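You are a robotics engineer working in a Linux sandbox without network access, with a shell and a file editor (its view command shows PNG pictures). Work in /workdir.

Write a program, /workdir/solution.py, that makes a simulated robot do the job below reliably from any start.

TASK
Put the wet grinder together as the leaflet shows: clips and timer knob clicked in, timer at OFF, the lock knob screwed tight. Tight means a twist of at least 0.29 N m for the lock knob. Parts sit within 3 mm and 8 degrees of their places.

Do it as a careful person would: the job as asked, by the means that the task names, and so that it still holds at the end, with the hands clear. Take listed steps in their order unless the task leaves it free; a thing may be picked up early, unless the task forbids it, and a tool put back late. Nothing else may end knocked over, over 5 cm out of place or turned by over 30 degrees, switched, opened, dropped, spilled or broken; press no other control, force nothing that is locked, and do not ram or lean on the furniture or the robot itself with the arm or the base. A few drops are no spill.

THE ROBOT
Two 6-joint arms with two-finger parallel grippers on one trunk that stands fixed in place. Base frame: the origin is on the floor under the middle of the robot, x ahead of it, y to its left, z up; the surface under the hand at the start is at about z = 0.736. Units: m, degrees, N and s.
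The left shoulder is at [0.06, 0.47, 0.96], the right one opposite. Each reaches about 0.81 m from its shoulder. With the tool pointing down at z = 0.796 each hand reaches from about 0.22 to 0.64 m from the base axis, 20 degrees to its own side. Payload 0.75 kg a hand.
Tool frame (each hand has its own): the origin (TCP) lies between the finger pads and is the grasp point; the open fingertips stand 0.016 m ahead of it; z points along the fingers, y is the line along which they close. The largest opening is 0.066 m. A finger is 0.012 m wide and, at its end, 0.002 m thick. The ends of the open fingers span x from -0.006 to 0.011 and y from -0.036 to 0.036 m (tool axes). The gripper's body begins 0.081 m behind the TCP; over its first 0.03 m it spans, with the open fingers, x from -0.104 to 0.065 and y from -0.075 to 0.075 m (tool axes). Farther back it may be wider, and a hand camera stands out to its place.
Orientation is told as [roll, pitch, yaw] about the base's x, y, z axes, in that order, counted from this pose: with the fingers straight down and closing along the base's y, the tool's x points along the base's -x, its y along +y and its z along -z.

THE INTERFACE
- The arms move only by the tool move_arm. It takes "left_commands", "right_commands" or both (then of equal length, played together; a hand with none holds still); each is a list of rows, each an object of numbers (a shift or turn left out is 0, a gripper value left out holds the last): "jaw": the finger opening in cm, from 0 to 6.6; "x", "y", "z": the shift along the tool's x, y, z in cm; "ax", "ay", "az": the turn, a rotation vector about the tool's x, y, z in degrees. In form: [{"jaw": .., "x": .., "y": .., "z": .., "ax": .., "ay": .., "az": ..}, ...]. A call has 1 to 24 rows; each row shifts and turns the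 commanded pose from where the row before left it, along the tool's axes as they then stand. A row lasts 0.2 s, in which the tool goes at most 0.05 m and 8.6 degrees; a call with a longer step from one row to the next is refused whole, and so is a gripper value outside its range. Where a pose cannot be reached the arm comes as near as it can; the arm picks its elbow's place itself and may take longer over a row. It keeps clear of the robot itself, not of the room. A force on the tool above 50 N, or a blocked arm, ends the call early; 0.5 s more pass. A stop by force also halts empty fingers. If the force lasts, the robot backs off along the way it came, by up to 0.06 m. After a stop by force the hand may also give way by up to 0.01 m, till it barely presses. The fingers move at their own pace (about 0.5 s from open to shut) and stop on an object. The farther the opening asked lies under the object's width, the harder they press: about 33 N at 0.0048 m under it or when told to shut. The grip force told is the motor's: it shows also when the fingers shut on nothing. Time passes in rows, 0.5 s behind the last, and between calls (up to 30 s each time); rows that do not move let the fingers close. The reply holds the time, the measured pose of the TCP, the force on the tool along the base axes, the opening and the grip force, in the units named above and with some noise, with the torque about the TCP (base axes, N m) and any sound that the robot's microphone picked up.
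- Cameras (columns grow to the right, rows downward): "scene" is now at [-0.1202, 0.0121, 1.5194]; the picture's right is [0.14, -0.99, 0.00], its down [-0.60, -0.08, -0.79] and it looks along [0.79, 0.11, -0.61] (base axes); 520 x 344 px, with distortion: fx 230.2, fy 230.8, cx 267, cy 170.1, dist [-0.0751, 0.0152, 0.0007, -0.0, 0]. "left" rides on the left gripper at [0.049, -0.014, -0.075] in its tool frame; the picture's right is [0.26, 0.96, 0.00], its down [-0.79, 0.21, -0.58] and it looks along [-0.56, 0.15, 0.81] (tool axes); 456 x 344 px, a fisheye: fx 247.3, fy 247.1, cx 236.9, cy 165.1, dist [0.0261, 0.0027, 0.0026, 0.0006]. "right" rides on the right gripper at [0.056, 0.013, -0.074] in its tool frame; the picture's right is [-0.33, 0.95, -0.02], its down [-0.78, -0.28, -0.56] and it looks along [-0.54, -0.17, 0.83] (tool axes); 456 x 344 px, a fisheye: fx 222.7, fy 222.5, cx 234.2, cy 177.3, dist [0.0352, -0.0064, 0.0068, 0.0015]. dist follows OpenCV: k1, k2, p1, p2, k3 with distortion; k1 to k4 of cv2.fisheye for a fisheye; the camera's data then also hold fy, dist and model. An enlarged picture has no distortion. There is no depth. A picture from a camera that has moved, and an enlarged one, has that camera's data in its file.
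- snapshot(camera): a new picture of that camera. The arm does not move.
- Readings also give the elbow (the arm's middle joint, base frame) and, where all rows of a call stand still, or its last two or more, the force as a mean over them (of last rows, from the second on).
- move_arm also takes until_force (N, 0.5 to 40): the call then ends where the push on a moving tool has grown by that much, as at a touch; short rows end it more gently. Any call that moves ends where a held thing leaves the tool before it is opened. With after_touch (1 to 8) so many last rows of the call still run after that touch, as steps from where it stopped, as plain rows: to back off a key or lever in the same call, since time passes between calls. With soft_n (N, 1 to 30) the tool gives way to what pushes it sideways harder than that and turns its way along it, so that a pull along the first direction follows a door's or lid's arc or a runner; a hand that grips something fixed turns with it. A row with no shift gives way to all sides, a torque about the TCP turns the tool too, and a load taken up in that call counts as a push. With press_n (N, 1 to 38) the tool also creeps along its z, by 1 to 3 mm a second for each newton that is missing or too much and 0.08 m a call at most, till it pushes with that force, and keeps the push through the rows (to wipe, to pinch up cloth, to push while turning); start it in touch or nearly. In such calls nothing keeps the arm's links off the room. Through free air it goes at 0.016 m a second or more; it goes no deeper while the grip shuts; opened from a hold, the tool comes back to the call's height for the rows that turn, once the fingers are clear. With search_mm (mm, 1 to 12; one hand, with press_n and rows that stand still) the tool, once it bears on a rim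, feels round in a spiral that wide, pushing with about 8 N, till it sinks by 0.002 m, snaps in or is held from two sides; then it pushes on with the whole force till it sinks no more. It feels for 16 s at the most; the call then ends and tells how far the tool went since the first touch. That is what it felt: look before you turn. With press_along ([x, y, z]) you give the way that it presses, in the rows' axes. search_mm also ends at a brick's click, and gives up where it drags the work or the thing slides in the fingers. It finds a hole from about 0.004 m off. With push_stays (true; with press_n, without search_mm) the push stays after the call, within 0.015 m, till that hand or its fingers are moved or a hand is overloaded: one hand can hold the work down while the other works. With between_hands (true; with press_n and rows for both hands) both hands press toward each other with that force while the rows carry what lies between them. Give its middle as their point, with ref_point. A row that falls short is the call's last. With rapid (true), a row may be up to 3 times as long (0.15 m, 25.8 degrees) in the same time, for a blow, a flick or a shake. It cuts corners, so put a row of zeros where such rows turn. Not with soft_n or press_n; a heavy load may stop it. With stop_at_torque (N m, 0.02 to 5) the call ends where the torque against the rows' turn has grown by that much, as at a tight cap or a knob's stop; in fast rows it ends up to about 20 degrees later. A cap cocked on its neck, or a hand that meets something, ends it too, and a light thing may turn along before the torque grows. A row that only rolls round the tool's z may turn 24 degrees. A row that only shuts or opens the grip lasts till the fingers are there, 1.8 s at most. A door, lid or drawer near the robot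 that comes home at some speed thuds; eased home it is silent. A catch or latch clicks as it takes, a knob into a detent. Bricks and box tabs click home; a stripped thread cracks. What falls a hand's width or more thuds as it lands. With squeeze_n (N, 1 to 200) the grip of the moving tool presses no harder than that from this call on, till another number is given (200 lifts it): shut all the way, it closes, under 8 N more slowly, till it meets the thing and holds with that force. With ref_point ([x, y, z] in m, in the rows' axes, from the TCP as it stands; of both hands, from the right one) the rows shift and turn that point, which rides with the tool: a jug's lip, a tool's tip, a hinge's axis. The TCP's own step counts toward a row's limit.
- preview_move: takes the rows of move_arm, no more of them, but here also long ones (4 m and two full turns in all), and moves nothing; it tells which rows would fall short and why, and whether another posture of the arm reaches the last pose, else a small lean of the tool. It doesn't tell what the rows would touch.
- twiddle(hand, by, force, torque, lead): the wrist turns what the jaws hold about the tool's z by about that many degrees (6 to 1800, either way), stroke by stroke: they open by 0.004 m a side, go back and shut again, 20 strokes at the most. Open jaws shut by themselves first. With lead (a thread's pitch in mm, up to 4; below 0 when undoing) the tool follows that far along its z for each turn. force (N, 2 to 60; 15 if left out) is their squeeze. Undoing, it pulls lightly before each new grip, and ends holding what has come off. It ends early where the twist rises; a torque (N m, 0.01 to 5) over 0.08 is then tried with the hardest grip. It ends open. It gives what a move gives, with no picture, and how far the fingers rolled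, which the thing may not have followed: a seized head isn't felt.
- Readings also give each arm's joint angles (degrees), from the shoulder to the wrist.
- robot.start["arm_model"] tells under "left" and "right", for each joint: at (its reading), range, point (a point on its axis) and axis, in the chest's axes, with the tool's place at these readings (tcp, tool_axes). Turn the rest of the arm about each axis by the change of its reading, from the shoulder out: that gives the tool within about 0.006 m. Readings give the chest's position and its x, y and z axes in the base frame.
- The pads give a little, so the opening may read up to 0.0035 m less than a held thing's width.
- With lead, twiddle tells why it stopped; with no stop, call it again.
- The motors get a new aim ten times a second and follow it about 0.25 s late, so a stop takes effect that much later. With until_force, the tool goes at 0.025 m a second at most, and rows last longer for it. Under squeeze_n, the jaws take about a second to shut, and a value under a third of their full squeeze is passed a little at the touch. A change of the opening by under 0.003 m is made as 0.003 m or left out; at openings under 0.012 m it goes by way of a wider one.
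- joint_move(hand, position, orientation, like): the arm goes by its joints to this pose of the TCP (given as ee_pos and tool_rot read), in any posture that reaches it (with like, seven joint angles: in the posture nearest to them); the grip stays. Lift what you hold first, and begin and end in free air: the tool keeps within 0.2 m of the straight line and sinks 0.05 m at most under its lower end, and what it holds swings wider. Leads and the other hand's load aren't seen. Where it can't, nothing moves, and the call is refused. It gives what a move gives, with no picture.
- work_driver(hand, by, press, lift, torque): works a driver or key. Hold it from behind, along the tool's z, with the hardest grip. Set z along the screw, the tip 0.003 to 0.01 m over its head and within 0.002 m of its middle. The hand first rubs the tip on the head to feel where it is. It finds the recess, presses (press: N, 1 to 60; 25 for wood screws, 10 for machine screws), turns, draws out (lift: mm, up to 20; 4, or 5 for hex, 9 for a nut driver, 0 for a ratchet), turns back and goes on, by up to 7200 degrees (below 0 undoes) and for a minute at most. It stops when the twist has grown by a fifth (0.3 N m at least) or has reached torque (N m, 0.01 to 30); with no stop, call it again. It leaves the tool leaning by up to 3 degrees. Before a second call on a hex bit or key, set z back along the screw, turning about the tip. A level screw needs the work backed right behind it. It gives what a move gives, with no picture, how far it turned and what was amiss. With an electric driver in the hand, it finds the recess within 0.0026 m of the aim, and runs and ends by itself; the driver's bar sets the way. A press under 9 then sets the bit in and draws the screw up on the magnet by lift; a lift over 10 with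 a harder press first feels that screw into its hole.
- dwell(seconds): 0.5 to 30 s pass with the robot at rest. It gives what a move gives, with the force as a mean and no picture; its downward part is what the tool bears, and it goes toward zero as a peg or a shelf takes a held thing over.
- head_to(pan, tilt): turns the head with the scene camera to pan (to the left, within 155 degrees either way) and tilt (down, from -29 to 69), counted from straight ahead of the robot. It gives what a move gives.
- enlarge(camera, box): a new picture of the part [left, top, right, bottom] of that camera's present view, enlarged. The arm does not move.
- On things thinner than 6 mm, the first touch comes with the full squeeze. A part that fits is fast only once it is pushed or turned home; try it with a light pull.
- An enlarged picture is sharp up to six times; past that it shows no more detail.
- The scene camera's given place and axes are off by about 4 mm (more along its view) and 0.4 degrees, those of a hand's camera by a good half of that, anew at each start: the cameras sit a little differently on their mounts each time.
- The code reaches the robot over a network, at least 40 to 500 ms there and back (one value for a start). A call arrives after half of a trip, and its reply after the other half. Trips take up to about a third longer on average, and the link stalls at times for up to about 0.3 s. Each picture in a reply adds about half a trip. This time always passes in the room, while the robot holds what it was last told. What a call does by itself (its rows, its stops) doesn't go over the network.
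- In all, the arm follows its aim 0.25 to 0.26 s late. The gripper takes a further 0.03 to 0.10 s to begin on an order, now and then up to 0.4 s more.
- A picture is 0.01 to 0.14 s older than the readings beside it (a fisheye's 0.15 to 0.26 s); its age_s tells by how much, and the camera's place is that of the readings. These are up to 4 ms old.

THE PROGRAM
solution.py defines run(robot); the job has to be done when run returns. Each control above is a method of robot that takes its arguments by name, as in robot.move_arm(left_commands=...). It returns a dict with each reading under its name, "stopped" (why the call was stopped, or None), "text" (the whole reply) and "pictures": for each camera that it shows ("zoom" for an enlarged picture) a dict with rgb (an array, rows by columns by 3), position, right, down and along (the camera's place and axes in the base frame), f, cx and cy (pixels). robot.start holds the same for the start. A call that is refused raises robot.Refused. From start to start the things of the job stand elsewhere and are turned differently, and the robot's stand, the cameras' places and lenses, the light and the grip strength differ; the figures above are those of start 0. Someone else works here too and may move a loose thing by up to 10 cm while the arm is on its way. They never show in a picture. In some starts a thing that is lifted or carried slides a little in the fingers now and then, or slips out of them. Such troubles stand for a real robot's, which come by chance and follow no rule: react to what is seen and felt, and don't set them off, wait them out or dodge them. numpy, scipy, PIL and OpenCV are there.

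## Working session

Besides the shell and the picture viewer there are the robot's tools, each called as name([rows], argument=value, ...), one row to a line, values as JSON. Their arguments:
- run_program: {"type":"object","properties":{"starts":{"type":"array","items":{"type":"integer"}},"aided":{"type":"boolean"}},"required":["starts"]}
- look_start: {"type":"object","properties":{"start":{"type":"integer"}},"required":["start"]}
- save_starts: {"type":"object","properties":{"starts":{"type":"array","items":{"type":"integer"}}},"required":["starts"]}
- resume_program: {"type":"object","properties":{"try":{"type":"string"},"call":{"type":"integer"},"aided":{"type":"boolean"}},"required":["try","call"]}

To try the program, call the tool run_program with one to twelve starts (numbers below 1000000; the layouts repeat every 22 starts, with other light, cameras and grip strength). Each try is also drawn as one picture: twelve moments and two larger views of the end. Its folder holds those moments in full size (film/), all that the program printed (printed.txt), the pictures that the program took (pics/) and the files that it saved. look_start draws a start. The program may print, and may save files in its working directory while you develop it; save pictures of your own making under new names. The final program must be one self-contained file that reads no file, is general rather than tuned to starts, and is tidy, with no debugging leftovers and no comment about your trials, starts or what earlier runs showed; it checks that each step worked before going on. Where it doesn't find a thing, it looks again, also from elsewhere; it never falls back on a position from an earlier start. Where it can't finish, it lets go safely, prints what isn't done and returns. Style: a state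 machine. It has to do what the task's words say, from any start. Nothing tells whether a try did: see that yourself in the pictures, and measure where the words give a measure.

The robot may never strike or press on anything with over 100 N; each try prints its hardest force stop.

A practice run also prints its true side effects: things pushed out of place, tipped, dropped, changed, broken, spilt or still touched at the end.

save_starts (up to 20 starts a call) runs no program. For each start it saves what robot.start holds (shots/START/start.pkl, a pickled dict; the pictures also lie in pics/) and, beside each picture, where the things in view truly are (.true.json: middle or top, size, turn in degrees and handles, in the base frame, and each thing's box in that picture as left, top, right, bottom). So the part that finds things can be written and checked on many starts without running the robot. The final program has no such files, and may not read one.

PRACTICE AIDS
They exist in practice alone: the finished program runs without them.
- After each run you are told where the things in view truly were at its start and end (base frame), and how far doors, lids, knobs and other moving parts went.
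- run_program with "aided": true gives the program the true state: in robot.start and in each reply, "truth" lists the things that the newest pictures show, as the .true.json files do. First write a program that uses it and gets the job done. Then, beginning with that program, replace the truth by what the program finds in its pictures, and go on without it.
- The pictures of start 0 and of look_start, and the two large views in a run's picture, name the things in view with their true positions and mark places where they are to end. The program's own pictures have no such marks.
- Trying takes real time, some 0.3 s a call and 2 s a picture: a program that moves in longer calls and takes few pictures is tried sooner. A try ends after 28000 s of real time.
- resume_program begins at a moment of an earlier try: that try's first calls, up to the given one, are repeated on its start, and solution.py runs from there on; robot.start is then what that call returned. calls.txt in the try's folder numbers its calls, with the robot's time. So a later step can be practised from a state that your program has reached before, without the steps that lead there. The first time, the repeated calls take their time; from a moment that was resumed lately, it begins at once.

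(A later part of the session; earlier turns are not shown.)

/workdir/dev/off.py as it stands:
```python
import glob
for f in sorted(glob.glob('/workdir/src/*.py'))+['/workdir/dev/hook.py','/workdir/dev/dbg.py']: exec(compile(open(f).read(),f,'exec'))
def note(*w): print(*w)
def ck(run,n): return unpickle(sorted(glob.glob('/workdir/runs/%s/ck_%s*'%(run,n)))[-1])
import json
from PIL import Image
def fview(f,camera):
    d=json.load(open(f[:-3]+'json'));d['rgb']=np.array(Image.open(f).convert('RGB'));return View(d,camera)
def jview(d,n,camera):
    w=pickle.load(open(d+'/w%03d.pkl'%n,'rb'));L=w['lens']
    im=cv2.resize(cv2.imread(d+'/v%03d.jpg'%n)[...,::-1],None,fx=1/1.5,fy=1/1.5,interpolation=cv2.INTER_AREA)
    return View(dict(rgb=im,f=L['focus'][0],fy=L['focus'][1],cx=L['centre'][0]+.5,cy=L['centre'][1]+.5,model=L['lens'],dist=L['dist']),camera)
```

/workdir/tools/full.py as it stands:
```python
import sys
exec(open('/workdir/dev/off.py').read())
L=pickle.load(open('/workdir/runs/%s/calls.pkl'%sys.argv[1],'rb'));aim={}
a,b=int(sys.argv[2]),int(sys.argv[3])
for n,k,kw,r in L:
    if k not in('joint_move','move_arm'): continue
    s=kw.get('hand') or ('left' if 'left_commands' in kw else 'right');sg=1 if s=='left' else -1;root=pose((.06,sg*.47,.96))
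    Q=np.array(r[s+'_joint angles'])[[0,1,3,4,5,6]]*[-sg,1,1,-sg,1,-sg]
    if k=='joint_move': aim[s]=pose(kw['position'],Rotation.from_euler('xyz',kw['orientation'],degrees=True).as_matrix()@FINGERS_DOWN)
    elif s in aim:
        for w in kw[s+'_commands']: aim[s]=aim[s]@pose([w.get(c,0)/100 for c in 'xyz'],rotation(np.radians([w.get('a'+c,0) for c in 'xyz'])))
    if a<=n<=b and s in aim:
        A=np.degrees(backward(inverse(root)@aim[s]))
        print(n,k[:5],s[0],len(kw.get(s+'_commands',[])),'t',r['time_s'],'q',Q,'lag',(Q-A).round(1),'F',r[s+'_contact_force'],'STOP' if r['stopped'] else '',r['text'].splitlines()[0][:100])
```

View /tmp/m.jpg

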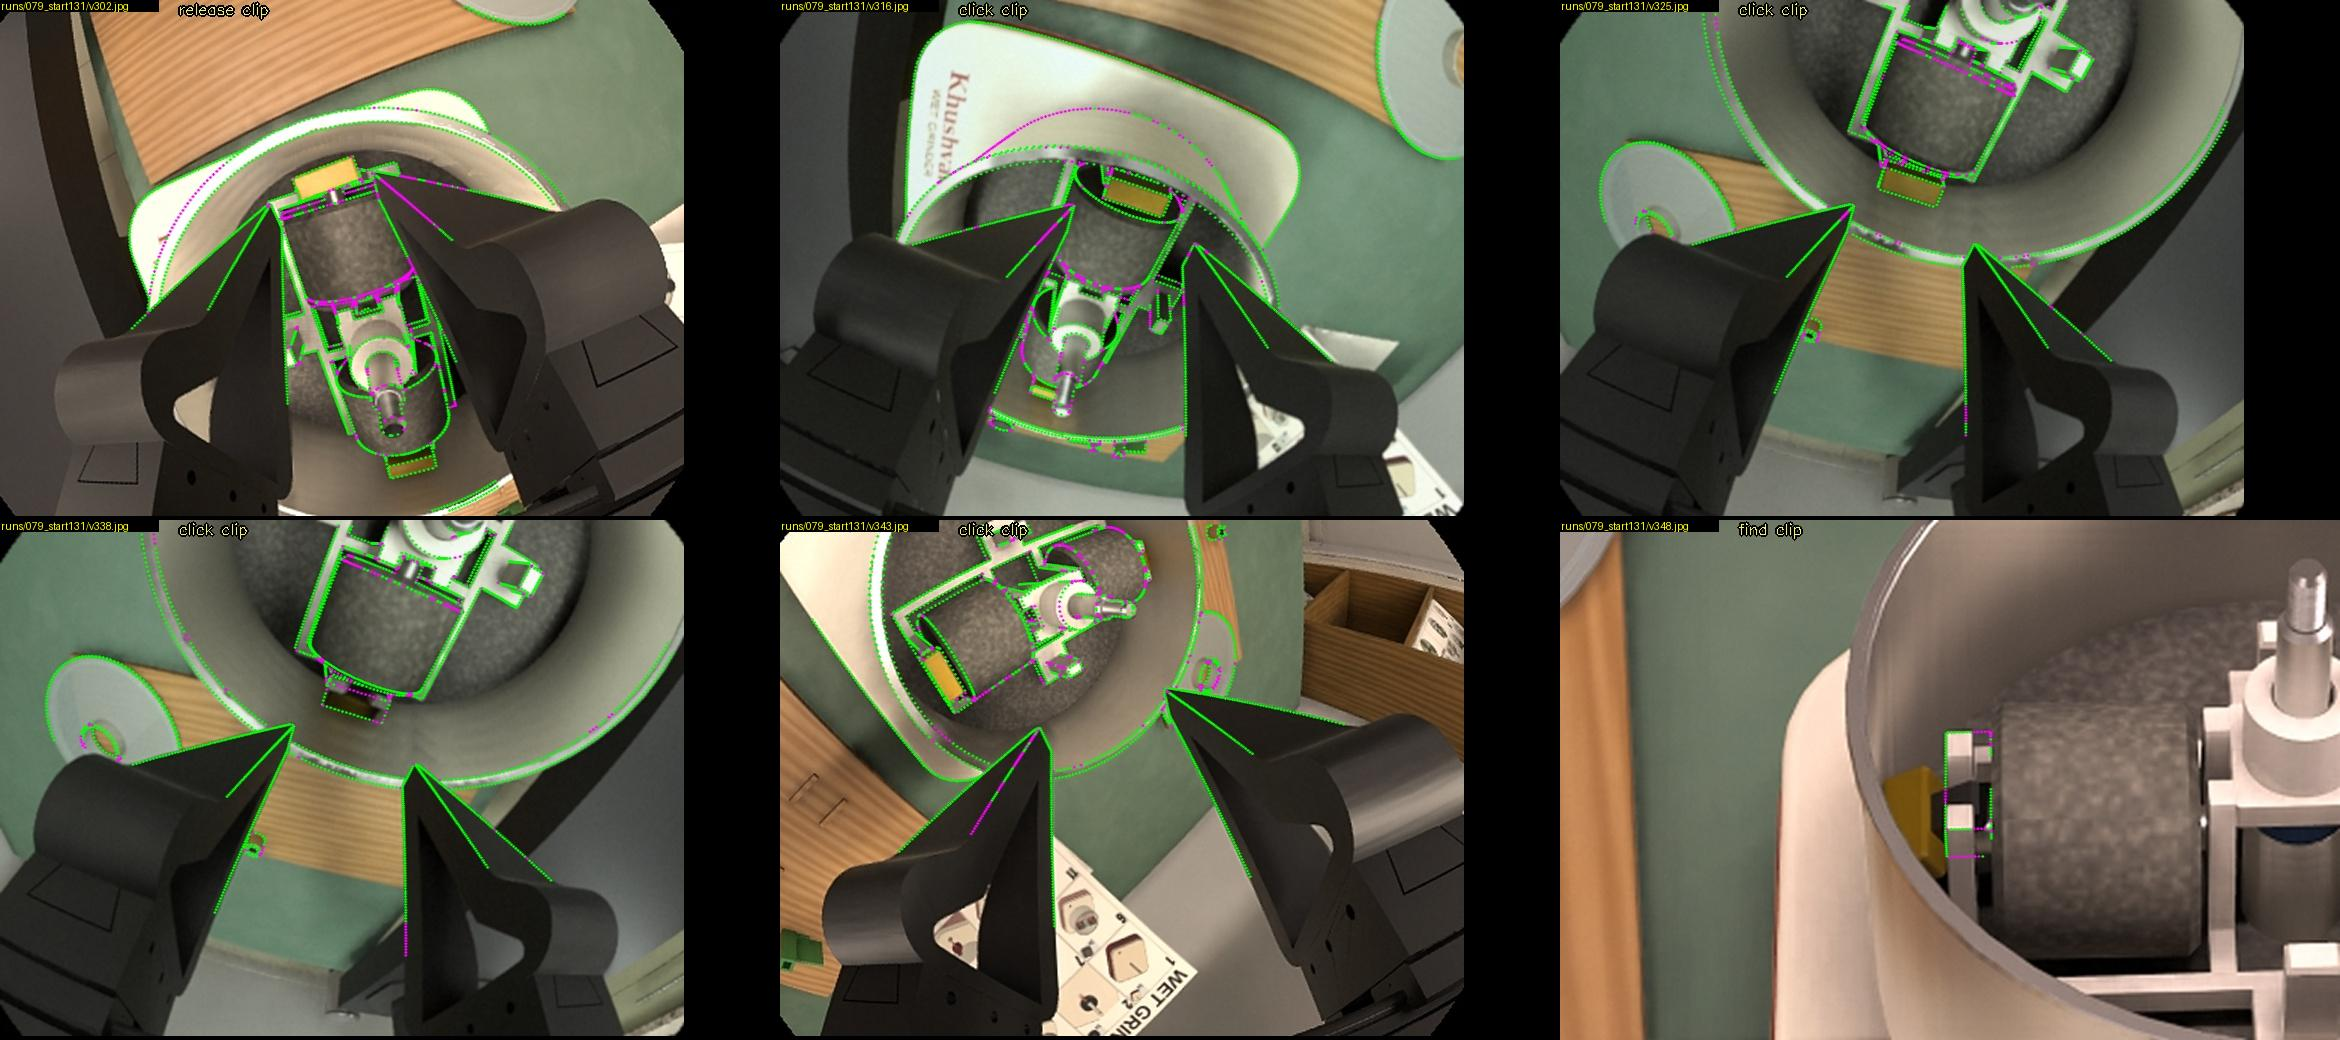

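```bash
cd /workdir && cat src/20_models.py | sed -n 1,199p; cat /tmp/cl.py /tmp/cl2.py
```

```text
# ---------------------------------------------------------------- the gripper

FINGERTIP = np.array([2.3, 0, 17.1]) * MM
WIDEST = 66 * MM

FINGERS = {s: Shape(loft((17.1, -2.6, 7.2, s * 0.2, s * 1.4), (-35, -21.2, 17.3, s * 5.5, s * 24.7)),
                    loft((-35, -21.2, 17.3, s * 5.5, s * 24.7), (-62, -31, 20, s * 6.5, s * 24.7),
                         (-78, -31, 20, s * 6.5, s * 24.7), drawn=False),
                    Round(6.2, 24.7, 22, at=(12.9, 0, -62.7), axes=rot_x(-s * np.pi / 2), drawn=False))
           for s in (-1, 1)}


def palm_shape(camera):
    """The gripper behind its fingers, with the hand camera that stands out to the given place."""
    x, y, z = camera / MM
    bracket = loft((-92, -106, -100, -24, 24), (-108, -114, -56, -24, 24), (-140, -114, -30, -24, 24), drawn=False)
    return Shape(bracket, *[box(*sides, drawn=False) for sides in (
        (-40, 24, -76, 76, -108, -81), (-60, 30, -30, 30, -160, -108), (-40, 40, -45, 45, -240, -160),
        (24, x + 12, y - 12, y + 12, z - 24, z + 8))])


DECK = Shape(box(-300, 185, -620, 620, 400, 845, drawn=False))


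# ---------------------------------------------------------------- the grinder

BASE_TOP, SHAFT_TIP, BOARD = 81.8, 215.7, 10.0
SHAFT = np.outer(np.arange(SHAFT_TIP - 3, BASE_TOP, -8), UP) * MM
STUB = (-120.2, -63.4, BASE_TOP)
DRUM_FLOOR = 13.0
TOPS = {"base": BASE_TOP, "drum": DRUM_FLOOR, "cover": 9.0}  # the levels on parts at which other things can lie
ACROSS = rot_y(np.pi / 2)
ALLOWANCES = {"stone": pose((MM, 0, 0)),  # its axle has to pass the cradle's hub
              "clip": pose((-0.5 * MM, 0, 0)) @ about(0.012 * UP, rot_y(-3 * DEG))}  # it is to lean on its stone and not away


def base_shape():
    return Shape(cushion(-155.3, 112.3, 117.5, 41, [(57.5, 0), (78, 0), (79.9, 0.5), (81.3, 1.9), (BASE_TOP, 3.8)]),
                 cushion(-157.7, 114.7, 120, 43.5, [(0, 0), (55, 0)], drawn=False),
                 Round(BASE_TOP, 200, 5.6), Round(200, 202.6, 5.6, 3.5), Round(202.6, SHAFT_TIP - 1.2, 3.5),
                 Round(SHAFT_TIP - 1.2, SHAFT_TIP, 3.5, 2.5),
                 Round(0, 0.5, 7.3, at=STUB), Round(0.5, 8.3, 2.7, at=STUB), Round(8.3, 9.3, 2.7, 1.7, at=STUB))


def drum_shape():
    return Shape(Round(0, DRUM_FLOOR, 93.7, bore=6.8), Round(DRUM_FLOOR, 86, 93.7, bore=90.9), 
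                 Round(86, 88, 95.7, bore=90.9), Round(DRUM_FLOOR, 47.5, 11.9, bore=6.8))


def cradle_shape():
    solids = [box(-14.5, 14.5, -14.5, 14.5, 38, 43.5), Round(43.5, 63, 12.6, bore=6.2)]
    for s in (-1, 1):
        y = s * 45.2
        solids += [box(-76, 76, s * 30.2, s * 35.2, 0, 6.9), box(-11.6, 11.6, s * 35.2, s * 55.8, 0, 6.9),
                   loft((6.9, -5.8, 5.8, y - 3.9, y + 3.9), (30.6, -5.8, 5.8, y - 3.9, y + 3.9),
                        (32.3, -5.1, 5.1, y - 3.1, y + 3.1))]
        for x0, x1, top in ((s * 70.3, s * 76, 37.8), (s * 14.5, s * 20.2, 43.5)):
            prong = [(5.4, 6.9), (5.4, top - 4), (6.6, top), (13.5, top), (18.9, 6.9)]
            solids += [box(x0, x1, -30.2, 30.2, 0, 6.9), box(x0, x1, -5.4, 5.4, 6.9, 12.8)]
            solids += [Block([(x, t * y, z) for x in (x0, x1) for y, z in prong]) for t in (-1, 1)]
    return Shape(*solids)


def stone_shape():
    return Shape(Round(-19.8, 19.8, 27.9, axes=ACROSS), Round(-22.1, -19.8, 25.6, 27.9, axes=ACROSS),
                 Round(19.8, 22.1, 27.9, 25.6, axes=ACROSS), Round(-30, 30, 4.8, axes=ACROSS))


def clip_shape():
    return Shape(box(-4.8, 4.8, -12.5, 12.5, 12, 22.5),
                 loft((0, -2.4, 2.4, -4.1, 4.1), (1.5, -2.4, 2.4, -5, 5), (12, -2.4, 2.4, -5, 5)))


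def wiper_shape():
    return Shape(box(-8.1, -4.1, -10, 10, 0, 42.1), box(4.1, 8.1, -10, 10, 0, 42.1),
                 box(-4.1, 4.1, -10, -6.1, 0, 42.1), box(-4.1, 4.1, 6.1, 10, 0, 42.1),
                 box(8.1, 42, -1.7, 1.7, 0, 33.9), box(8.1, 24, -7.5, 7.5, 0, 2.5))


def lock_shape():
    return Shape(Round(0, 14.7, 10.7), Round(14.7, 26.2, 19.6), Round(26.2, 28, 19.6, 13.8))


def cover_shape():
    return Shape(Round(0, 6.5, 89, bore=86, drawn=False), Round(6.5, 9, 96.2, bore=23.4), Round(9, 25, 26.5, bore=23.4))


def timer_shape():
    return Shape(Round(0, 10.4, 16.8), box(-15.4, 15.4, -5.3, 5.3, 10.4, 24.2), box(2.7, 13.5, -1.3, 1.3, 24.2, 24.4))


def ring_shape(radius, height):
    return Shape(Round(0, height, radius, bore=6.5))


class Hold:
    """The pose of a hand on a part: the fingers close on a point and lean about the line along which they close."""

    def __init__(self, point, width, lean, across=0, depth=5.5, cost=0.0):
        R = rot_z(across * DEG) @ rot_y(np.pi - lean * DEG)
        beyond = max(3.0, depth - 4 * abs(np.sin(lean * DEG))) * MM
        self.point, self.width = np.array(point) * MM, width * MM
        self.T = pose(self.point + R @ (beyond * UP - FINGERTIP), R)
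        self.cost = cost + (lean / 40) ** 2


def holds(point, width, lean, step=5, **how):
    return [Hold(point, width, a, **how) for a in np.arange(-lean, lean + 1, step)]


def clip_holds():
    """Holds on the ends of a clip's head; the slanting ones stay clear of what the clip may lie on."""
    slanting = [(a, np.cos(a * DEG), np.sin(a * DEG)) for a in (*range(8, 33, 4), *range(50, 131, 10))]
    return holds((0, 0, 19.5), 24.9, 16, 4, depth=4.5) + [
        Hold((s * (min(3.6 - 4.9 * abs(cos), 2.6) - 3 * sin), 0, 17.2 + 3.8 * cos), 24.9, s * a, depth=3,
             cost=20 * (a > 32))
        for a, cos, sin in slanting for s in (-1, 1)]


def wiper_holds():
    """Holds on the sides of a wiper's socket and, less firm, on its front and back above the blade."""
    return [h for across in (0, 180) for h in holds((0, 0, 34), 20, 50, across=across, depth=9)] + [
        Hold((0, -s * a / 12, 39), 16.2, a, 90 * s, depth=3, cost=2) for a in range(-50, 51, 10) for s in (-1, 1)]


CLIP_PRESSES = [Hold((np.clip(a, -3, 3), 0, 27.6), 0, a, depth=3, cost=(a / 4) ** 2) for a in range(-8, 9, 2)]
KNOB_PRESSES = [Hold((0, 0, 31), 0, a, across, depth=3) for a in range(-40, 41, 10) for across in range(0, 360, 30)]


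def turns(count, about_axis=rot_z):
    return [pose(R=about_axis(2 * np.pi * k / count)) for k in range(count)]


def place(x, y, z, yaw=0):
    return pose(np.array([x, y, z]) * MM, rot_z(yaw * DEG))


class Kind:
    """What is known of a kind of part before it is seen.

    alike: turns that leave it unchanged; rests: its other ways of lying; on, seats: where it belongs;
    entry: the height (mm) over its seat at which it first meets what takes it;
    slack: the height (mm) from which it slides home by itself;
    proud: how high (mm) it may stand before it is pressed or screwed home; mass: in kg;
    tint: the share of it that surely shows in its colour, which is small where it mirrors its surroundings;
    berth: the room (mm) that the gripper's body needs around it while it handles the part.
    """

    def __init__(self, name, shape, colour, alike, grips=(), on=None, seats=(), entry=0.0, rests=(), slack=0.0, proud=0.0,
                 mass=0.02, tint=0.4, berth=5.0):
        self.name, self.shape, self.colour, self.alike = name, shape, colour, np.array(alike)
        self.holds, self.on, self.seats, self.entry, self.mass = list(grips), on, seats, entry * MM, mass
        self.rests, self.slack, self.proud, self.tint = [np.eye(3)] + list(rests), slack * MM, proud, tint
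        self.berth = berth * MM

    def period(self, rest):
        """The turn about the vertical, in degrees, after which it lies as before."""
        return next(a for a in (10, 180, 360) if np.isclose(rest @ self.alike[:, :3, :3], rot_z(a * DEG) @ rest).all((1, 2)).any())


def ring(name, colour, radius, height, level, grip, rests=(), **more):
    return Kind(name, ring_shape(radius, height), colour, turns(36) + [about(height / 2 * MM * UP, rot_x(np.pi)) @ T for T in turns(36)],
                holds((0, 0, grip), 2 * radius, 60 if not rests else 90), "base", [place(0, 0, level)],
                SHAFT_TIP - level, rests, **more)


def catalogue():
    """The kinds of parts in the order of the leaflet."""
    sideways = [rot_x(np.pi / 2), rot_x(-np.pi / 2)]
    return [
        Kind("base", base_shape(), "white", turns(1), 
             [h for a in range(0, 360, 15) for h in holds((0, 0, BASE_TOP + 18), 11.2, 70, across=a, depth=14)], mass=2.5),
        ring("coupling", "dark", 25.6, 11.5, BASE_TOP, 8.0),
        Kind("drum", drum_shape(), "grey", turns(36), holds((0, 0, 41), 23.8, 40, 2.5, depth=10), "base",
             [place(0, 0, 93.3)], SHAFT_TIP - 93.3, mass=1.4),
        ring("collar", "blue", 11.5, 9.5, 141, 7.5),
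        Kind("cradle", cradle_shape(), "white", turns(2),
             [h for a in range(0, 180, 10) for h in holds((0, 0, 55), 25.2, 50, across=a, depth=7)], "base",
             [place(0, 0, 114.1, 90)], SHAFT_TIP - 150.5, mass=0.1),
        Kind("stone", stone_shape(), "grey", [a @ b for a in turns(2) for b in turns(90, rot_x)],
             holds((0, 0, 0), 55.8, 27, 3, depth=7), "cradle", [place(44.2, 0, 20), place(-44.2, 0, 20, 180)], 29,
             slack=10, mass=0.42),
        Kind("clip", clip_shape(), "yellow", turns(2), clip_holds(), "cradle",
             [place(73, 0, 26.4), place(-73, 0, 26.4, 180)], 12, [ACROSS, rot_x(np.pi)], proud=4.5),
        Kind("wiper", wiper_shape(), "green", turns(1), wiper_holds(), "cradle",
             [place(0, 45.2, 6.9, 90), place(0, -45.2, 6.9, -90)], 26, sideways + [rot_y(-np.pi / 2)], 10),
        ring("sleeve", "grey", 10.5, 19.2, 177.3, 12, [ACROSS], tint=0.18),
        ring("washer", "yellow", 16.2, 8.6, 196.5, 7.2),
        Kind("lock knob", lock_shape(), "dark", turns(36), holds((0, 0, 20), 39.2, 45, depth=7), "base",
             [place(0, 0, 205.1)], SHAFT_TIP - 205.1, proud=9),
        Kind("cover", cover_shape(), "white", turns(36), holds((0, 0, 18.5), 54.3, 50, depth=7), "base",
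             [place(0, 0, 175)], 48, mass=0.1, tint=0.3),
        Kind("timer knob", timer_shape(), "red", turns(1),
             [h for a in (0, 180) for h in holds((0, 0, 19), 10.6, 60, across=a)]
             + [h for a in (90, 270) for h in holds((0, 0, 19), 31, 60, across=a, cost=0.5)], "base",
             [place(STUB[0], STUB[1], BASE_TOP + 2.4)], 7, proud=4.5, berth=12),
    ]
exec(open('/workdir/dev/off.py').read())
import re,os
rows=[]
for d in sorted(glob.glob('/workdir/runs/0[789]*_start*')):
    if int(os.path.basename(d)[:3])<78 or not os.path.exists(d+'/log.txt') or not os.path.exists(d+'/calls.pkl'): continue
    L=open(d+'/log.txt').read().splitlines()
    calls={c[0]:c for c in pickle.load(open(d+'/calls.pkl','rb'))}
    for i,l in enumerate(L):
        if '== release clip' in l:
            n=int(l.split()[0])
            seat=next((x for x in L[i+1:i+14] if 'seated clip' in x or 'TROUBLE' in x),'')
            if not os.path.exists(d+'/w%03d.pkl'%(n+2)): 
                print(os.path.basename(d),n,'no look',seat[:60]);continue
            w=pickle.load(open(d+'/w%03d.pkl'%(n+2),'rb'))
            cr=[b for b in w['bodies'] if b[1]=='cradle'][0][2]
            cl=[b for b in w['bodies'] if b[1]=='clip' and b[3]=='grip' and np.linalg.norm(b[2][:3,3]-w['hand'][:3,3])<.06]
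            if not cl: continue
            cl=cl[0][2];s=w['scale']
            best=None
            for T in (place(73*s,0,26.4*s),place(-73*s,0,26.4*s,180)):
                for A in turns(2):
                    rel=inverse(cr@T)@cl@A
                    dd=difference(rel,np.eye(4))
                    if best is None or np.linalg.norm(dd*[10,10,10,1,1,1])<best[0]: best=(np.linalg.norm(dd*[10,10,10,1,1,1]),dd,cr@T,rel)
            head=apply(best[3],np.array([0,0,.0172]))/MM
            side=w['side']
            p=lambda k:np.array(calls[k][3][side+'_ee_pos'])
            R=best[2][:3,:3]
            try: mv=(R.T@(p(n+3)-p(n))/MM).round(1),(R.T@(p(n+4)-p(n))/MM).round(1)
            except Exception: mv=None
            print(os.path.basename(d),n,(best[1]/spread(1,1)).round(1),'hx %.1f'%head[0],*mv,' '.join(seat.split()[4:])[:42])
import glob,os,re,pickle,numpy as np
sn=[];mv=[]
for d in sorted(glob.glob('/workdir/runs/0[789]*_start*')):
    if int(os.path.basename(d)[:3])<78 or not os.path.exists(d+'/log.txt') or not os.path.exists(d+'/calls.pkl'): continue
    L=open(d+'/log.txt').read().splitlines()
    cur=None;part=None;out=[]
    for l in L:
        w=l.split()
        if w[2]=='==':
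            part=w[4]
            if w[3]=='pick' and part=='clip': cur=dict(al=[],pr=[],ins=[],plan=plan)
            if w[3]=='steady_cradle' and cur: cur['pr'].append('H')
            if w[3]=='tick_off' and part=='clip' and cur: out.append(cur);cur=None
        elif w[2]=='plan': plan=' '.join(w[4:7])
        elif cur is not None and part=='clip':
            if w[2]=='align': cur['al'].append(np.array(eval(re.findall(r'\[[^\]]*\]',l)[1]))[[0,2,4]].round(1).tolist())
            if w[2]=='press': cur['pr'].append(w[3])
            if w[2]=='insert': cur['ins'].append(eval(re.findall(r'\[[^\]]*\]',l)[0])[2])
    for c in out: print(os.path.basename(d)[:3]+os.path.basename(d)[9:].rjust(4),c['plan'],c['al'][-2:],c['ins'][-1:],' '.join(c['pr']))
    C=pickle.load(open(d+'/calls.pkl','rb'));last={}
    for n,k,kw,r in C:
        for s in('left','right'):
            rows=kw.get(s+'_commands')
            if rows and len(rows)==1 and list(rows[0])==['jaw'] and s in last and rows[0]['jaw']>0: mv.append(np.linalg.norm(np.array(r[s+'_ee_pos'])-last[s])*1000)
            if s+'_ee_pos' in r: last[s]=np.array(r[s+'_ee_pos'])
print(len(mv),np.percentile(mv,[25,50,75,90,95]).round(2))
```

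```bash
cd /workdir && python /tmp/cl.py; python /tmp/cl2.py
```

```text
078_start121 229 [-1.2 -0.  -0.2  0.1 -3.5  0.9] hx -2.3 [-0.7 -0.2 -0.8] [-2.1 -2.  33.6] True [-0.246, -0.043, 0.067, 0.07, -0.023,
078_start121 299 [-0.4  1.8 -0.7  0.4 -2.6  1.2] hx -1.2 [-0.1 -0.4 -2.4] [-0.9 -0.2 31.1] True [0.3, -0.9, 1.5, -1.0, 2.0, 1.0]
078_start122 197 [-1.3 -0.2  0.1 -0.  -3.3 -1.3] hx -2.3 [-1.2 -0.6 -0.9] [-1.7 -0.7 32.3] True [0.4, 0.7, 0.2, 0.0, -0.3, -1.3]
078_start122 246 [-0.6  0.2  0.5  0.3 -3.6 -0.2] hx -1.6 [-0.5 -1.1 -0.7] [-0.6 -0.9 32.9] True [0.9, -0.5, 0.5, 0.1, 1.1, -0.0]
078_start123 204 [-1.8  0.4 -1.2  0.3  1.  -1.6] hx -1.5 [-1.1 -0.9 -0.7] [-1.5 -0.1 33.6] True [0.0, -0.9, 0.1, -0.0, 0.0, -4.3]
078_start123 261 [-1.6  0.2 -1.  -0.2 -3.6  0.1] hx -2.6 [-0.8  0.  -1.5] [-1.8  0.7 34.1] True [-1.2, 0.2, 0.0, 0.5, 0.3, -2.6]
078_start124 223 [-0.7  0.5 -2.6  0.2 -2.7 -0. ] hx -1.5 [-0.4 -0.1 -2.6] [-2.4  1.1 30.3] True [-1.3, 1.1, 0.0, 0.1, 0.0, -2.0]
078_start124 259 [ 0.   0.3 -3.2  0.3 -2.1  1.1] hx -0.6 [ 0.1  1.1 -4. ] [-0.2  1.  24. ] right arm was stopped: stopped in row 4 (r
078_start125 307 [-0.6  0.1 -0.5 -0.3 -3.3 -0.5] hx -1.6 [0. 0. 0.] [-0.2  0.9 34.4] True [0.1, -0.4, 0.2, 0.0, 0.0, -1.3]
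078_start125 383 [-1.7 -0.6 -0.  -0.1 -2.7 -0.7] hx -2.5 [ 0.1 -0.1  0.1] [-0.3 -0.1 34.2] True [0.3, 0.1, 0.1, 0.1, -0.1, 3.5]
078_start128 190 [ 0.6  0.3 -0.7 -0.2 -4.   0.1] hx -0.6 [ 0.2 -0.4 -4. ] [ 1.3  0.8 35. ] True [0.101, -0.238, 0.131, 0.061, 0.286, 
078_start128 217 no look 221 418s seated clip True [-0.026, 0.211, -0.02, -0.064, -0.
078_start129 205 [-1.2 -0.4 -1.6  0.4  2.1 -0.1] hx -0.5 [ 0.   0.2 -0. ] [-0.3 -0.6 35.1] True [-0.833, -0.101, -0.125, -0.039, -0.7
078_start129 251 [-0.   0.4 -0.6  0.  -2.7  0.2] hx -0.8 [-0.1  0.5 -3.1] [-0.7 -0.4 32.3] True [-0.578, 0.556, -0.052, 0.042, -0.052
079_start130 251 [ 0.5 -0.3  0.2 -0.6 -3.9  0.6] hx -0.6 [ 0.1 -0.7 -6.9] [-1.2 -0.6 26.6] True [-0.9, 0.7, 0.1, 0.2, 0.6, 3.4]
079_start130 329 [-0.6  0.3  0.7  0.5 -3.6  1.1] hx -1.6 [-2.9 -0.4  2.6] [-3.1 -0.8 38.2] True [-0.6, 0.2, 0.6, -0.3, -0.4, 1.2]
079_start131 215 [-1.9  0.6 -0.4  0.6  0.9  0.8] hx -1.6 [-1.9 -0.3 -1.6] [-2.1 -0.3 32. ] True [-0.1, -0.4, 0.1, -0.1, 0.2, 1.2]
079_start131 297 [-2.   1.  -0.9  0.1 -3.1 -0.7] hx -2.9 [-2.2 -0.5 -0.8] [-2.   1.3 33.4] True [2.7, 0.5, 1.3, 1.2, -1.0, 3.4]
079_start132 230 [ 2.  -0.8 -1.3  0.2 -6.  -0.2] hx 0.2 [-0.8  0.3 -0.9] [-1.2 -0.3 33.1] True [-2.3, 0.7, -0.2, 0.0, 1.3, -0.7]
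079_start132 290 [-0.5  0.  -2.3 -0.2 -2.1 -0.5] hx -1.1 [-1.2 -0.6 -2.3] [-1.2 -0.4 31.4] True [1.1, -0.1, 0.1, 0.0, -0.5, -3.8]
079_start136 243 [-0.5  0.4 -1.7  0.6 -3.1  0.1] hx -1.4 [-0.5  0.7 -0.1] [-1.4  0.5 34.9] True [0.2, -0.7, 0.0, 0.1, 0.7, -2.9]
079_start136 287 [ 0.7  0.6  1.8 -0.2 -4.9  0.8] hx -0.8 [-0.7  0.6 -1.1] [-0.   1.1 33.3] True [0.5, 0.3, 1.6, 0.3, -1.2, 1.6]
079_start139 231 no look 235 444s seated clip True [0.6, 0.3, 2.3, -1.3, -0.1, -2.0]
079_start139 254 [-0.7 -0.1 -1.9 -0.  -5.   1.2] hx -2.2 [-0.8  0.2 -2.7] [-1.4  0.2 33.2] True [-0.3, 0.2, 0.1, 0.1, -0.7, 2.0]
079_start142 208 [-1.4  0.4 -0.8  0.4 -2.7  1.4] hx -2.2 [-0.1  0.4  0.1] [ 0.2  0.1 34.6] True [0.8, -0.2, 0.0, -0.0, -0.1, -1.7]
079_start142 282 [-0.1  0.7 -1.7  0.4 -3.8 -0.4] hx -1.2 [-0.   0.2 -0.3] [-0.2  0.4 33. ] True [0.7, 1.1, -0.0, -0.2, 0.1, 3.1]
079_start150 230 [-0.6  0.3  0.7  0.6 -2.9 -0. ] hx -1.5 [-0.  -0.  -4.8] [-1.   0.3 33.2] True [2.0, 0.1, 0.4, 0.1, 0.6, -0.5]
079_start150 289 [ 0.  -0.5 -1.  -0.3 -2.6 -0.9] hx -0.8 [ 0.1  0.1 -4.1] [-1.9  0.3 30.8] True [0.5, -0.3, 0.1, 0.3, 0.3, -1.6]
078 121 right 7.5 58.0 [[-0.7, -0.6, 0.4], [-0.6, -0.8, 0.6]] [-1.6] 14 21 27
078 121 right 6.0 58.1 [[-0.5, -0.4, 0.2], [-0.5, -0.4, 0.4]] [-0.607] 14 21
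078 122 right 3.9 58.2 [[-0.2, 0.0, 0.6], [-0.3, 0.1, 0.7]] [-1.2] 14
078 122 right 2.7 58.1 [[1.2, 1.3, 1.5], [1.1, 1.6, 2.0]] [0.221] 14
078 123 right 3.1 69.9 [[-0.7, 0.2, 1.1], [-0.8, 0.2, 0.3]] [-2.4] 14
078 123 right 2.7 61.9 [[-0.4, -1.0, -1.1], [-0.4, -1.1, -1.1]] [0.4] 14
078 124 right 4.0 58.3 [[-0.4, -0.6, 0.0], [-0.5, -0.3, -0.0]] [-2.3] 14
078 124 right 1.7 32.2 [[0.0, -0.4, 0.3], [-0.0, -0.4, 0.2]] [-1.8] 14
078 125 left 3.9 58.0 [[-0.9, -1.1, 0.9], [-0.7, -1.7, 0.8]] [-0.052] 14
078 125 left 1.0 70.0 [[0.3, 0.3, -0.3], [-0.0, 0.3, -4.5]] [-1.4] 14
078 128 right 1.6 4.1 [[-0.7, 0.4, -0.9], [-0.7, 0.6, -0.6]] [-0.1] 14
078 128 right 2.3 31.6 [[-0.6, -0.3, 0.3], [-0.6, -0.3, 0.4]] [0.0] 
078 129 right 2.1 70.1 [[-0.3, 0.3, 1.2], [-0.4, 0.4, 1.1]] [-0.394] 14
078 129 right 2.2 65.9 [[-0.3, -0.3, 0.1], [-0.4, -0.1, 0.3]] [0.241] 14 21 27 32 H H 14
079 130 left 4.2 57.9 [[0.2, -0.8, 3.3], [0.6, -1.5, 3.8]] [1.9] 14 21 27 32 H H 14
079 130 right 2.7 7.8 [[-0.3, 0.7, -0.8], [-0.5, 1.2, -0.4]] [-3.5] 14 21 27 32 H 14 21 27 32 37
079 131 right 2.4 70.1 [[1.2, 0.7, 2.7], [0.6, 1.4, 0.6]] [0.134] 14 21 27 32 H H 14 21
079 132 left 3.0 58.2 [[-0.7, 0.2, 0.9], [-0.9, 0.5, 0.7]] [-1.1] 14
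079 132 left 4.9 58.0 [[-0.8, 0.9, 3.5], [-0.7, 0.5, 3.0]] [-2.6] 14 21 27 32 H 14 21
079 136 right 3.9 58.0 [[0.2, -0.3, 1.5], [0.4, -1.1, 1.4]] [-0.455] 14
079 136 right 1.6 31.4 [[-0.6, -0.5, 1.2], [-0.6, -0.7, 0.2]] [1.0] 14
079 139 right 3.9 61.9 [[-0.9, -0.9, 0.5], [-0.9, -1.0, 0.9]] [-0.7] 
079 139 right 1.5 0.185 [[-0.4, 0.4, -0.2], [-0.6, 0.6, -0.6]] [-2.8] 14
079 142 right 1.4 70.0 [[-0.8, -0.6, 0.3], [-0.5, -1.0, -0.5]] [-0.74] 14 21 27 32 H 14 21 27 32 37
079 142 right 1.7 70.2 [[-0.4, -0.5, 0.7], [-0.6, -0.4, -0.9]] [-2.5] 14 21 27 32 H H 14 21 27 32 37
079 150 right 0.564 0.436 [[-1.3, 0.2, 0.3], [-1.4, 0.5, 0.4]] [-0.27] 14
079 150 right 4.2 57.9 [[-0.9, -0.2, 1.8], [-0.9, -0.4, 1.6]] [0.1] 14 21
256 [0.14 0.49 1.   1.73 2.85]
```

```bash
cd /workdir && cat src/40_arm.py; python tools/full.py 079_start131 293 301
```

```text
# ---------------------------------------------------------------- the arms

class Trouble(Exception):
    """A step did not work."""


UPPER_ARM = np.array([0.05955, 0, 0.3])
FOREARM, WRIST = 0.3, 0.1997
LOWEST = np.array([-150, -100, 26, -165, 11, -170]) * DEG  # the wrist stays bent: straight, it may flip
HIGHEST = np.array([150, 68, 150, 165, 122, 170]) * DEG
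STIFFNESS = np.array([2.6, 4.6, 4.6, 4.6, 4.6, 4.6]) / DEG  # N m per radian
GENTLE = np.array([1.2, 0.65, 1.0, 3.0, 2.0, 3.0]) * DEG  # the joints' steps per row under a heavy load
SLIGHT, LIGHT, HEAVY = 0.05, 0.2, 0.75  # kg
FAR_OUT = 58 * DEG  # beyond this angle the shoulder lifts little more than the arm itself
FINGERS_DOWN = np.diag([-1.0, 1.0, -1.0])


def tool_pose(p, heading, tilt):
    return pose(p, rot_z(heading) @ rot_y(np.pi - tilt))


def forward(q):
    """The tool's pose from the shoulder, and the twists that the joints give it."""
    waist = rot_z(q[0])
    elbow = waist @ rot_y(q[1]) @ UPPER_ARM
    forearm = waist @ rot_y(q[1] + q[2]) @ rot_z(q[3])
    wrist = elbow + FOREARM * forearm[:, 2]
    R = forearm @ rot_y(q[4]) @ rot_z(q[5])
    p = wrist + WRIST * R[:, 2]
    axes = np.array([UP, waist[:, 1], waist[:, 1], forearm[:, 2], forearm[:, 1], R[:, 2]])
    pivots = np.array([0 * p, 0 * p, elbow, wrist, wrist, wrist])
    return pose(p, R), np.vstack([np.cross(axes, p - pivots).T, axes.T])


def backward(T):
    """Joint angles for any number of tool poses from the shoulder."""
    x, y, z = np.moveaxis(T[..., :3, 3] - WRIST * T[..., :3, 2], -1, 0)
    upper, kink = np.linalg.norm(UPPER_ARM), np.arctan2(UPPER_ARM[0], UPPER_ARM[2])
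    bend = np.arccos(np.clip((x * x + y * y + z * z - upper ** 2 - FOREARM ** 2) / (2 * upper * FOREARM), -1, 1))
    q1, q3 = np.arctan2(y, x), bend + kink
    q2 = np.arctan2(np.hypot(x, y), z) - np.arctan2(FOREARM * np.sin(bend), upper + FOREARM * np.cos(bend)) - kink
    c1, s1, c3, s3 = (f(a)[..., None] for a in (q1, q2 + q3) for f in (np.cos, np.sin))
    out, side, up = c1 * T[..., 0, :] + s1 * T[..., 1, :], c1 * T[..., 1, :] - s1 * T[..., 0, :], T[..., 2, :]
    under, along = c3 * out - s3 * up, s3 * out + c3 * up
    q4, q6 = np.arctan2(side[..., 2], under[..., 2]), np.arctan2(along[..., 1], -along[..., 0])
    return np.stack([q1, q2, q3, q4, np.arccos(np.clip(along[..., 2], -1, 1)), q6], -1)


def leeway(q):
    """How far the nearest joint is from the end of its range."""
    return np.minimum(q - LOWEST, HIGHEST - q).min(-1)


def sag(q, way, load):
    """How far the soft joints come to rest from their aim after moving the given way."""
    weight = 6.1 * np.sin(q[1] + 11.2 * DEG) + 3.7 * np.sin(q[1] + q[2]) + 0.2
    moment = -load * forward(q)[1][2]
    give = np.array([0, 0.175 * weight + 0.15, 0.33, 0, 0.03, 0]) + moment * [0, 2.33, 1.75, 3, 3, 3]
    friction = np.array([0.15, 0.085 * weight + 0.55 + 0.72 * moment[1], 0.43, 0.15, 0.22, 0.22])
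    return (give - way * friction) * DEG


def eased(count):
    """Shares of a way for so many rows, slower at both ends."""
    pace = np.minimum(np.minimum(np.arange(count), np.arange(count)[::-1]) + 1, 2.5)
    return np.cumsum(pace) / pace.sum()


class Links(Frame):
    """The arm from shoulder to tool. Its unknowns are the joints' offsets and their give under load."""
    size = 9

    def __init__(self, parent):
        super().__init__(parent=parent)
        self.errors = np.zeros(self.size)
        self.read(np.zeros(6), 0.0)

    @staticmethod
    def bending(q, load):
        """What each unknown adds to the joint angles."""
        levers = -forward(q)[1][2]
        torque = 9.8 * load * levers + [0, 14, 11, 0, 3.5, 0] * levers - [0, 6, 4, 0, 0, 0]
        return np.c_[np.eye(6), np.diag(torque)[:, [1, 2, 4]]]

    def read(self, q, load):
        self.q, self.effect = q, self.bending(q, load)
        self.nudge(0)

    def basis(self):
        return self.twists

    def nudge(self, change):
        self.errors = self.errors + change
        self.T, twists = forward(self.q + self.effect @ self.errors)
        self.twists = twists @ self.effect


class Arm:
    """One arm: where its hand truly is, and moves that allow for its soft joints."""

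    def __init__(self, robot, side, belief):
        self.robot, self.side, self.belief = robot, side, belief
        self.sign = 1 if side == "left" else -1
        self.root = pose((0.06, self.sign * 0.47, 0.96))
        self.shoulder, self.tool, self.hand, self.grip, self.camera = (Frame() for _ in range(5))
        self.links = Links(self.shoulder)
        mount = inverse(self.told_pose(robot.start)) @ camera_pose(robot.start["pictures"][side])
        belief.put(self.shoulder, None, self.root, spread(2.5, 0.2))
        belief.loosen(self.links, np.array([1.0, 1.0, 1.0, 2.0, 2.0, 2.0, 0.1, 0.1, 0.4]) * DEG)
        belief.put(self.tool, self.links, np.eye(4), spread(1.5, (0.7, 0.7, 2.0)))
        belief.put(self.hand, self.tool, np.eye(4), spread(0.5, 0.12))
        belief.put(self.grip, self.hand, pose(FINGERTIP), spread(0, 0))
        belief.put(self.camera, self.hand, mount, spread(2.3, 0.23))
        self.fingers = [Body(FINGERS[s], parent=self.hand) for s in (-1, 1)]
        self.palm = Body(palm_shape(mount[:3, 3]), parent=self.hand)
        self.held = None
        self.spent = False  # whether the shoulder may be too weak to lift what is held
        self.snapped = False  # whether the last sound of a push fit was that of going home
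        self.aim = None  # the pose that the robot was last told, while that is known exactly
        self.bias = np.zeros((3, 6))  # what the joints sag beyond the rule, by their way: none, up, down
        self.take(robot.start)

    # readings

    def told_pose(self, reply):
        R = Rotation.from_euler("xyz", reply[self.side + "_tool_rot"], degrees=True).as_matrix()
        return pose(reply[self.side + "_ee_pos"], R @ FINGERS_DOWN)

    @property
    def load(self):
        return self.held.mass if self.held else 0.0

    @property
    def stretched(self):
        """Below this angle of the elbow, it strains the arm when shoulder and elbow work against each other."""
        return (55 + 12 * self.load if self.load > LIGHT else 52) * DEG

    def take(self, reply):
        q = np.radians(reply[self.side + "_joint angles"])[[0, 1, 3, 4, 5, 6]]
        q[[0, 3, 5]] *= -self.sign
        T, twists = forward(q)
        scaled = twists / spread(1, 1)[:, None]
        miss = difference(self.told_pose(reply), self.root @ T) / spread(1, 1)
        self.q = q + np.linalg.solve(scaled.T @ scaled + np.eye(6) / DEG ** 2, scaled.T @ miss)
        keep = np.exp(-np.abs(self.q - self.links.q).max() / (15 * DEG))
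        self.links.read(self.q, self.load)
        self.hand.T = nudged(np.eye(4), keep * difference(self.hand.T, np.eye(4)))
        self.belief.loosen(self.hand, spread(0.6, 0.15) * (1 + self.load) * np.sqrt(1 - keep ** 2), keep)
        self.reply, self.width = reply, reply[self.side + "_gripper_width"]
        self.force, self.torque = np.array(reply[self.side + "_contact_force"]), np.array(reply[self.side + "_moment"])
        for finger, s in zip(self.fingers, (-1, 1)):
            finger.T = pose((0, s * self.width / 2, 0))

    def joints(self, poses):
        """The joint readings at which the hand truly has these poses."""
        T = inverse(self.shoulder.T) @ poses @ inverse(self.tool.T @ self.hand.T)
        q = backward(T)
        return q - (self.links.bending(q, self.load) if q.ndim == 1 else self.links.effect) @ self.links.errors

    def pose_at(self, q):
        return self.shoulder.T @ forward(q + self.links.effect @ self.links.errors)[0] @ self.tool.T @ self.hand.T

    def tip(self, T):
        """Where the fingertips are, or what they hold, when the hand has a pose."""
        return apply(T, self.held.seen_from(self.hand)[:3, 3] if self.held else FINGERTIP)

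    def leaning(self, point, angle):
        """The turn about a point that leans a hand toward the shoulder."""
        return about(point, rotation(angle * unit(np.cross(point - self.root[:3, 3], UP))))

    def leaned(self, T, elbow=LOWEST[2], shoulder=np.inf):
        """The pose, leaned about its tip as far as the arm's length demands."""
        lean = self.leaning(self.tip(T), 0.3 * DEG)
        for _ in range(100):
            q = self.joints(T)
            if q[2] > elbow and (q[1] < min(shoulder, HIGHEST[1]) or q[2] > self.stretched):
                break
            T = lean @ T
        return T

    def above(self, T, height):
        """The pose raised, and leaned so far that the shoulder goes up with a stretched elbow; if spent, no higher than it is."""
        shoulder = self.joints(T)[1] - 0.5 * height if height > MM else np.inf
        if self.held and self.spent:
            return self.spared(self.leaned(shifted(T, height * UP), 28 * DEG, max(shoulder, self.q[1])), 5 * height)
        return self.leaned(shifted(T, height * UP), 28 * DEG, shoulder)

    def spared(self, T, more=0.0):
        """The pose, leaned outward a little about a weighty load so that the shoulder need not lift it."""
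        lean = self.leaning(self.tip(T), -0.1 * DEG)
        for _ in range(int(10 + 30 * self.load + 10 * more / DEG) * (self.load > LIGHT)):
            q = self.joints(T)
            if q[1] > self.q[1] or q[2] < 28 * DEG:
                break
            T = lean @ T
        return T

    def swayed(self, T, shift):
        """The pose with its tip shifted by the wrist alone."""
        wrist = apply(T, -WRIST * UP)
        lever = self.tip(T) - wrist
        return about(wrist, rotation(np.cross(lever, shift) / (lever @ lever))) @ T

    # commands

    def jump(self, q):
        """Goes to a posture by a move that tells the robot its aim anew."""
        aim = self.root @ forward(q)[0]
        angles = Rotation.from_matrix(aim[:3, :3] @ FINGERS_DOWN).as_euler("xyz", degrees=True)
        self.aim, like = None, np.degrees(np.insert(q * [-self.sign, 1, 1, -self.sign, 1, -self.sign], 2, 0))
        self.take(self.robot.joint_move(hand=self.side, position=aim[:3, 3].tolist(), orientation=angles.tolist(),
                                        like=like.tolist()))
        self.check_stop()
        self.aim = aim

    def check_stop(self):
        if self.reply["stopped"] or "out of reach" in self.reply["text"]:
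            raise Trouble(f"the {self.side} arm was stopped: {self.reply['stopped'] or 'out of reach'}")

    def rows_to(self, aim, least):
        twist = difference(aim, self.aim)
        count = int(max(np.linalg.norm(twist[:3]) / 0.049, np.linalg.norm(twist[3:]) / (8.5 * DEG), least)) + 1
        rows = []
        for _ in range(count):
            step = self.aim[:3, :3].T @ twist.reshape(2, 3).T / count
            rows.append(dict(zip(("x", "y", "z", "ax", "ay", "az"), np.r_[step[:, 0] * 100, step[:, 1] / DEG].tolist())))
            self.aim = nudged(self.aim, twist / count)
        return rows

    def send(self, rows, **how):
        aim, self.aim = self.aim, None
        for k in range(0, len(rows), 24):
            self.take(self.robot.move_arm(**{self.side + "_commands": rows[k:k + 24]}, **how))
            for sound in re.findall(r"\b(snap|pop)\b", self.reply["text"].partition("heard")[2]):
                self.snapped = sound == "snap"
            self.check_stop()
        self.aim = aim

    def aim_for(self, q, way, force=0.0):
        torque = np.broadcast_to(force, 3) @ forward(q)[1][:3]
        return q - sag(q, way, self.load) - self.bias[way, range(6)] + (torque + 0.16 * way * np.abs(torque)) / STIFFNESS

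    def follow(self, postures, force=0.0, jaw=None, jaw_row=0, free=True, gentle=False, **how):
        """Goes through joint postures, one for each row, pushing with a force on top of carrying the load.

        Where the way was free, the miss at its end corrects later moves.
        """
        rows, last, way = [], self.q, np.zeros(6, int)
        if self.aim is None:
            self.jump(self.aim_for(last, way))
        for q, push in zip(postures, np.broadcast_to(force, (len(postures), 3))):
            slight = max(0.08, 0.1 * np.abs(q - last)[1:3].max() / DEG)
            moving = np.abs(q - last) > np.array([0.03, slight, slight, 0.15, 0.1, 0.2]) * DEG
            least = np.abs((q - last) / GENTLE).max() * (gentle or self.load > (SLIGHT if q[1] > FAR_OUT else HEAVY))
            way, last = np.where(moving, np.sign(q - last).astype(int), way), np.where(moving, q, last)
            if moving[1] != moving[2] and q[2] < self.stretched - 5 * DEG:
                way[1:3] = way[1 + moving[2]]
            rows += self.rows_to(self.root @ forward(self.aim_for(q, way, push))[0], least)
        if jaw is not None:
            rows[jaw_row]["jaw"] = float(np.clip(jaw * 100, 0, 6.6))
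        self.send(rows, **how)
        if free:
            miss = self.q - postures[-1]
            self.bias += 0.25 * np.clip(miss, -0.6 * DEG, 0.6 * DEG) * np.where(np.array([0, 1, -1])[:, None] == way, 1, 0.4)
            if abs(miss[1]) > 0.7 * DEG:  # after a stall, the robot may drop its aim without saying so
                self.aim = None
            if self.load < LIGHT and np.linalg.norm(forward(self.q)[1][:3] @ miss) > 35 * MM:
                self.aim = None
                raise Trouble(f"the {self.side} hand has not got to its goal")

    def line(self, goal, step):
        """Postures along the straight way of the hand to a pose."""
        twist = difference(goal, self.hand.world)
        count = int(max(np.linalg.norm(twist[:3]) / step, np.linalg.norm(twist[3:]) / (6 * DEG)) + 1.9)
        return np.array([self.joints(nudged(self.hand.world, share * twist)) for share in eased(count)])

    def slide(self, goal, step=12 * MM, **how):
        self.trace(self.line(goal, step), **how)

    def trace(self, postures, **how):
        if leeway(postures).min() < -3 * DEG or np.abs(np.diff(np.vstack([self.q, postures]), axis=0)).max() > 1.5:
            raise Trouble(f"the {self.side} arm does not reach that far")
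        self.follow(postures, **how)

    def push(self, postures, force, **how):
        """Moves in touch with something; a stop by force or torque only ends the move."""
        try:
            self.trace(postures, force=force, free=False, **how)
        except Trouble as trouble:
            note(str(trouble)[:80])
            if self.aim is not None:
                raise

    def relax(self):
        self.push(np.array([self.q] * 2), 0)

    def set_jaw(self, width, **how):
        """Moves the fingers alone; what became of that shows in their opening."""
        with contextlib.suppress(Trouble):
            self.send([{"jaw": float(np.clip(width * 100, 0, 6.6))}], **how)

    def cloud(self, width):
        """Points on the hand at an opening, and the room that each needs."""
        points = np.vstack([FINGERS[s].cloud(5 * MM) + [0, s * width / 2, 0] for s in (-1, 1)]
                           + [self.palm.shape.cloud(11 * MM)])
        return points, MM + 0.1 * (FINGERTIP[2] - points[:, 2])
295 move_ r 2 t 580.8 q [ 50.   33.2  70.3  25.1  53.8 132.1] lag [ 0.1  3.  -0.2 -0.5  0.4  0.3] F [14.5, 18.0, -1.4]  time_s: 580.8
296 move_ r 5 t 582.4 q [ 50.   34.3  72.4  26.9  50.4 130.4] lag [-0.   0.1 -0.4  0.3  0.   0.1] F [6.8, 7.7, 10.7]  time_s: 582.4
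297 move_ r 4 t 583.8 q [ 49.9  33.7  73.3  26.7  50.5 130.4] lag [ 0.2  2.4  0.3  0.3 -0.6 -0.1] F [4.9, 8.8, -4.7]  time_s: 583.8
300 move_ r 1 t 587.0 q [ 49.8  33.7  73.3  26.4  50.9 130.4] lag [ 0.1  2.4  0.3  0.  -0.2 -0.1] F [2.0, 2.4, -4.6]  time_s: 587.0
301 move_ r 4 t 588.4 q [ 49.8  31.9  69.7  25.3  56.1 132.5] lag [ 0.1  2.9  0.7  0.2 -0.3 -0.4] F [1.1, 1.7, -8.4]  time_s: 588.4
```

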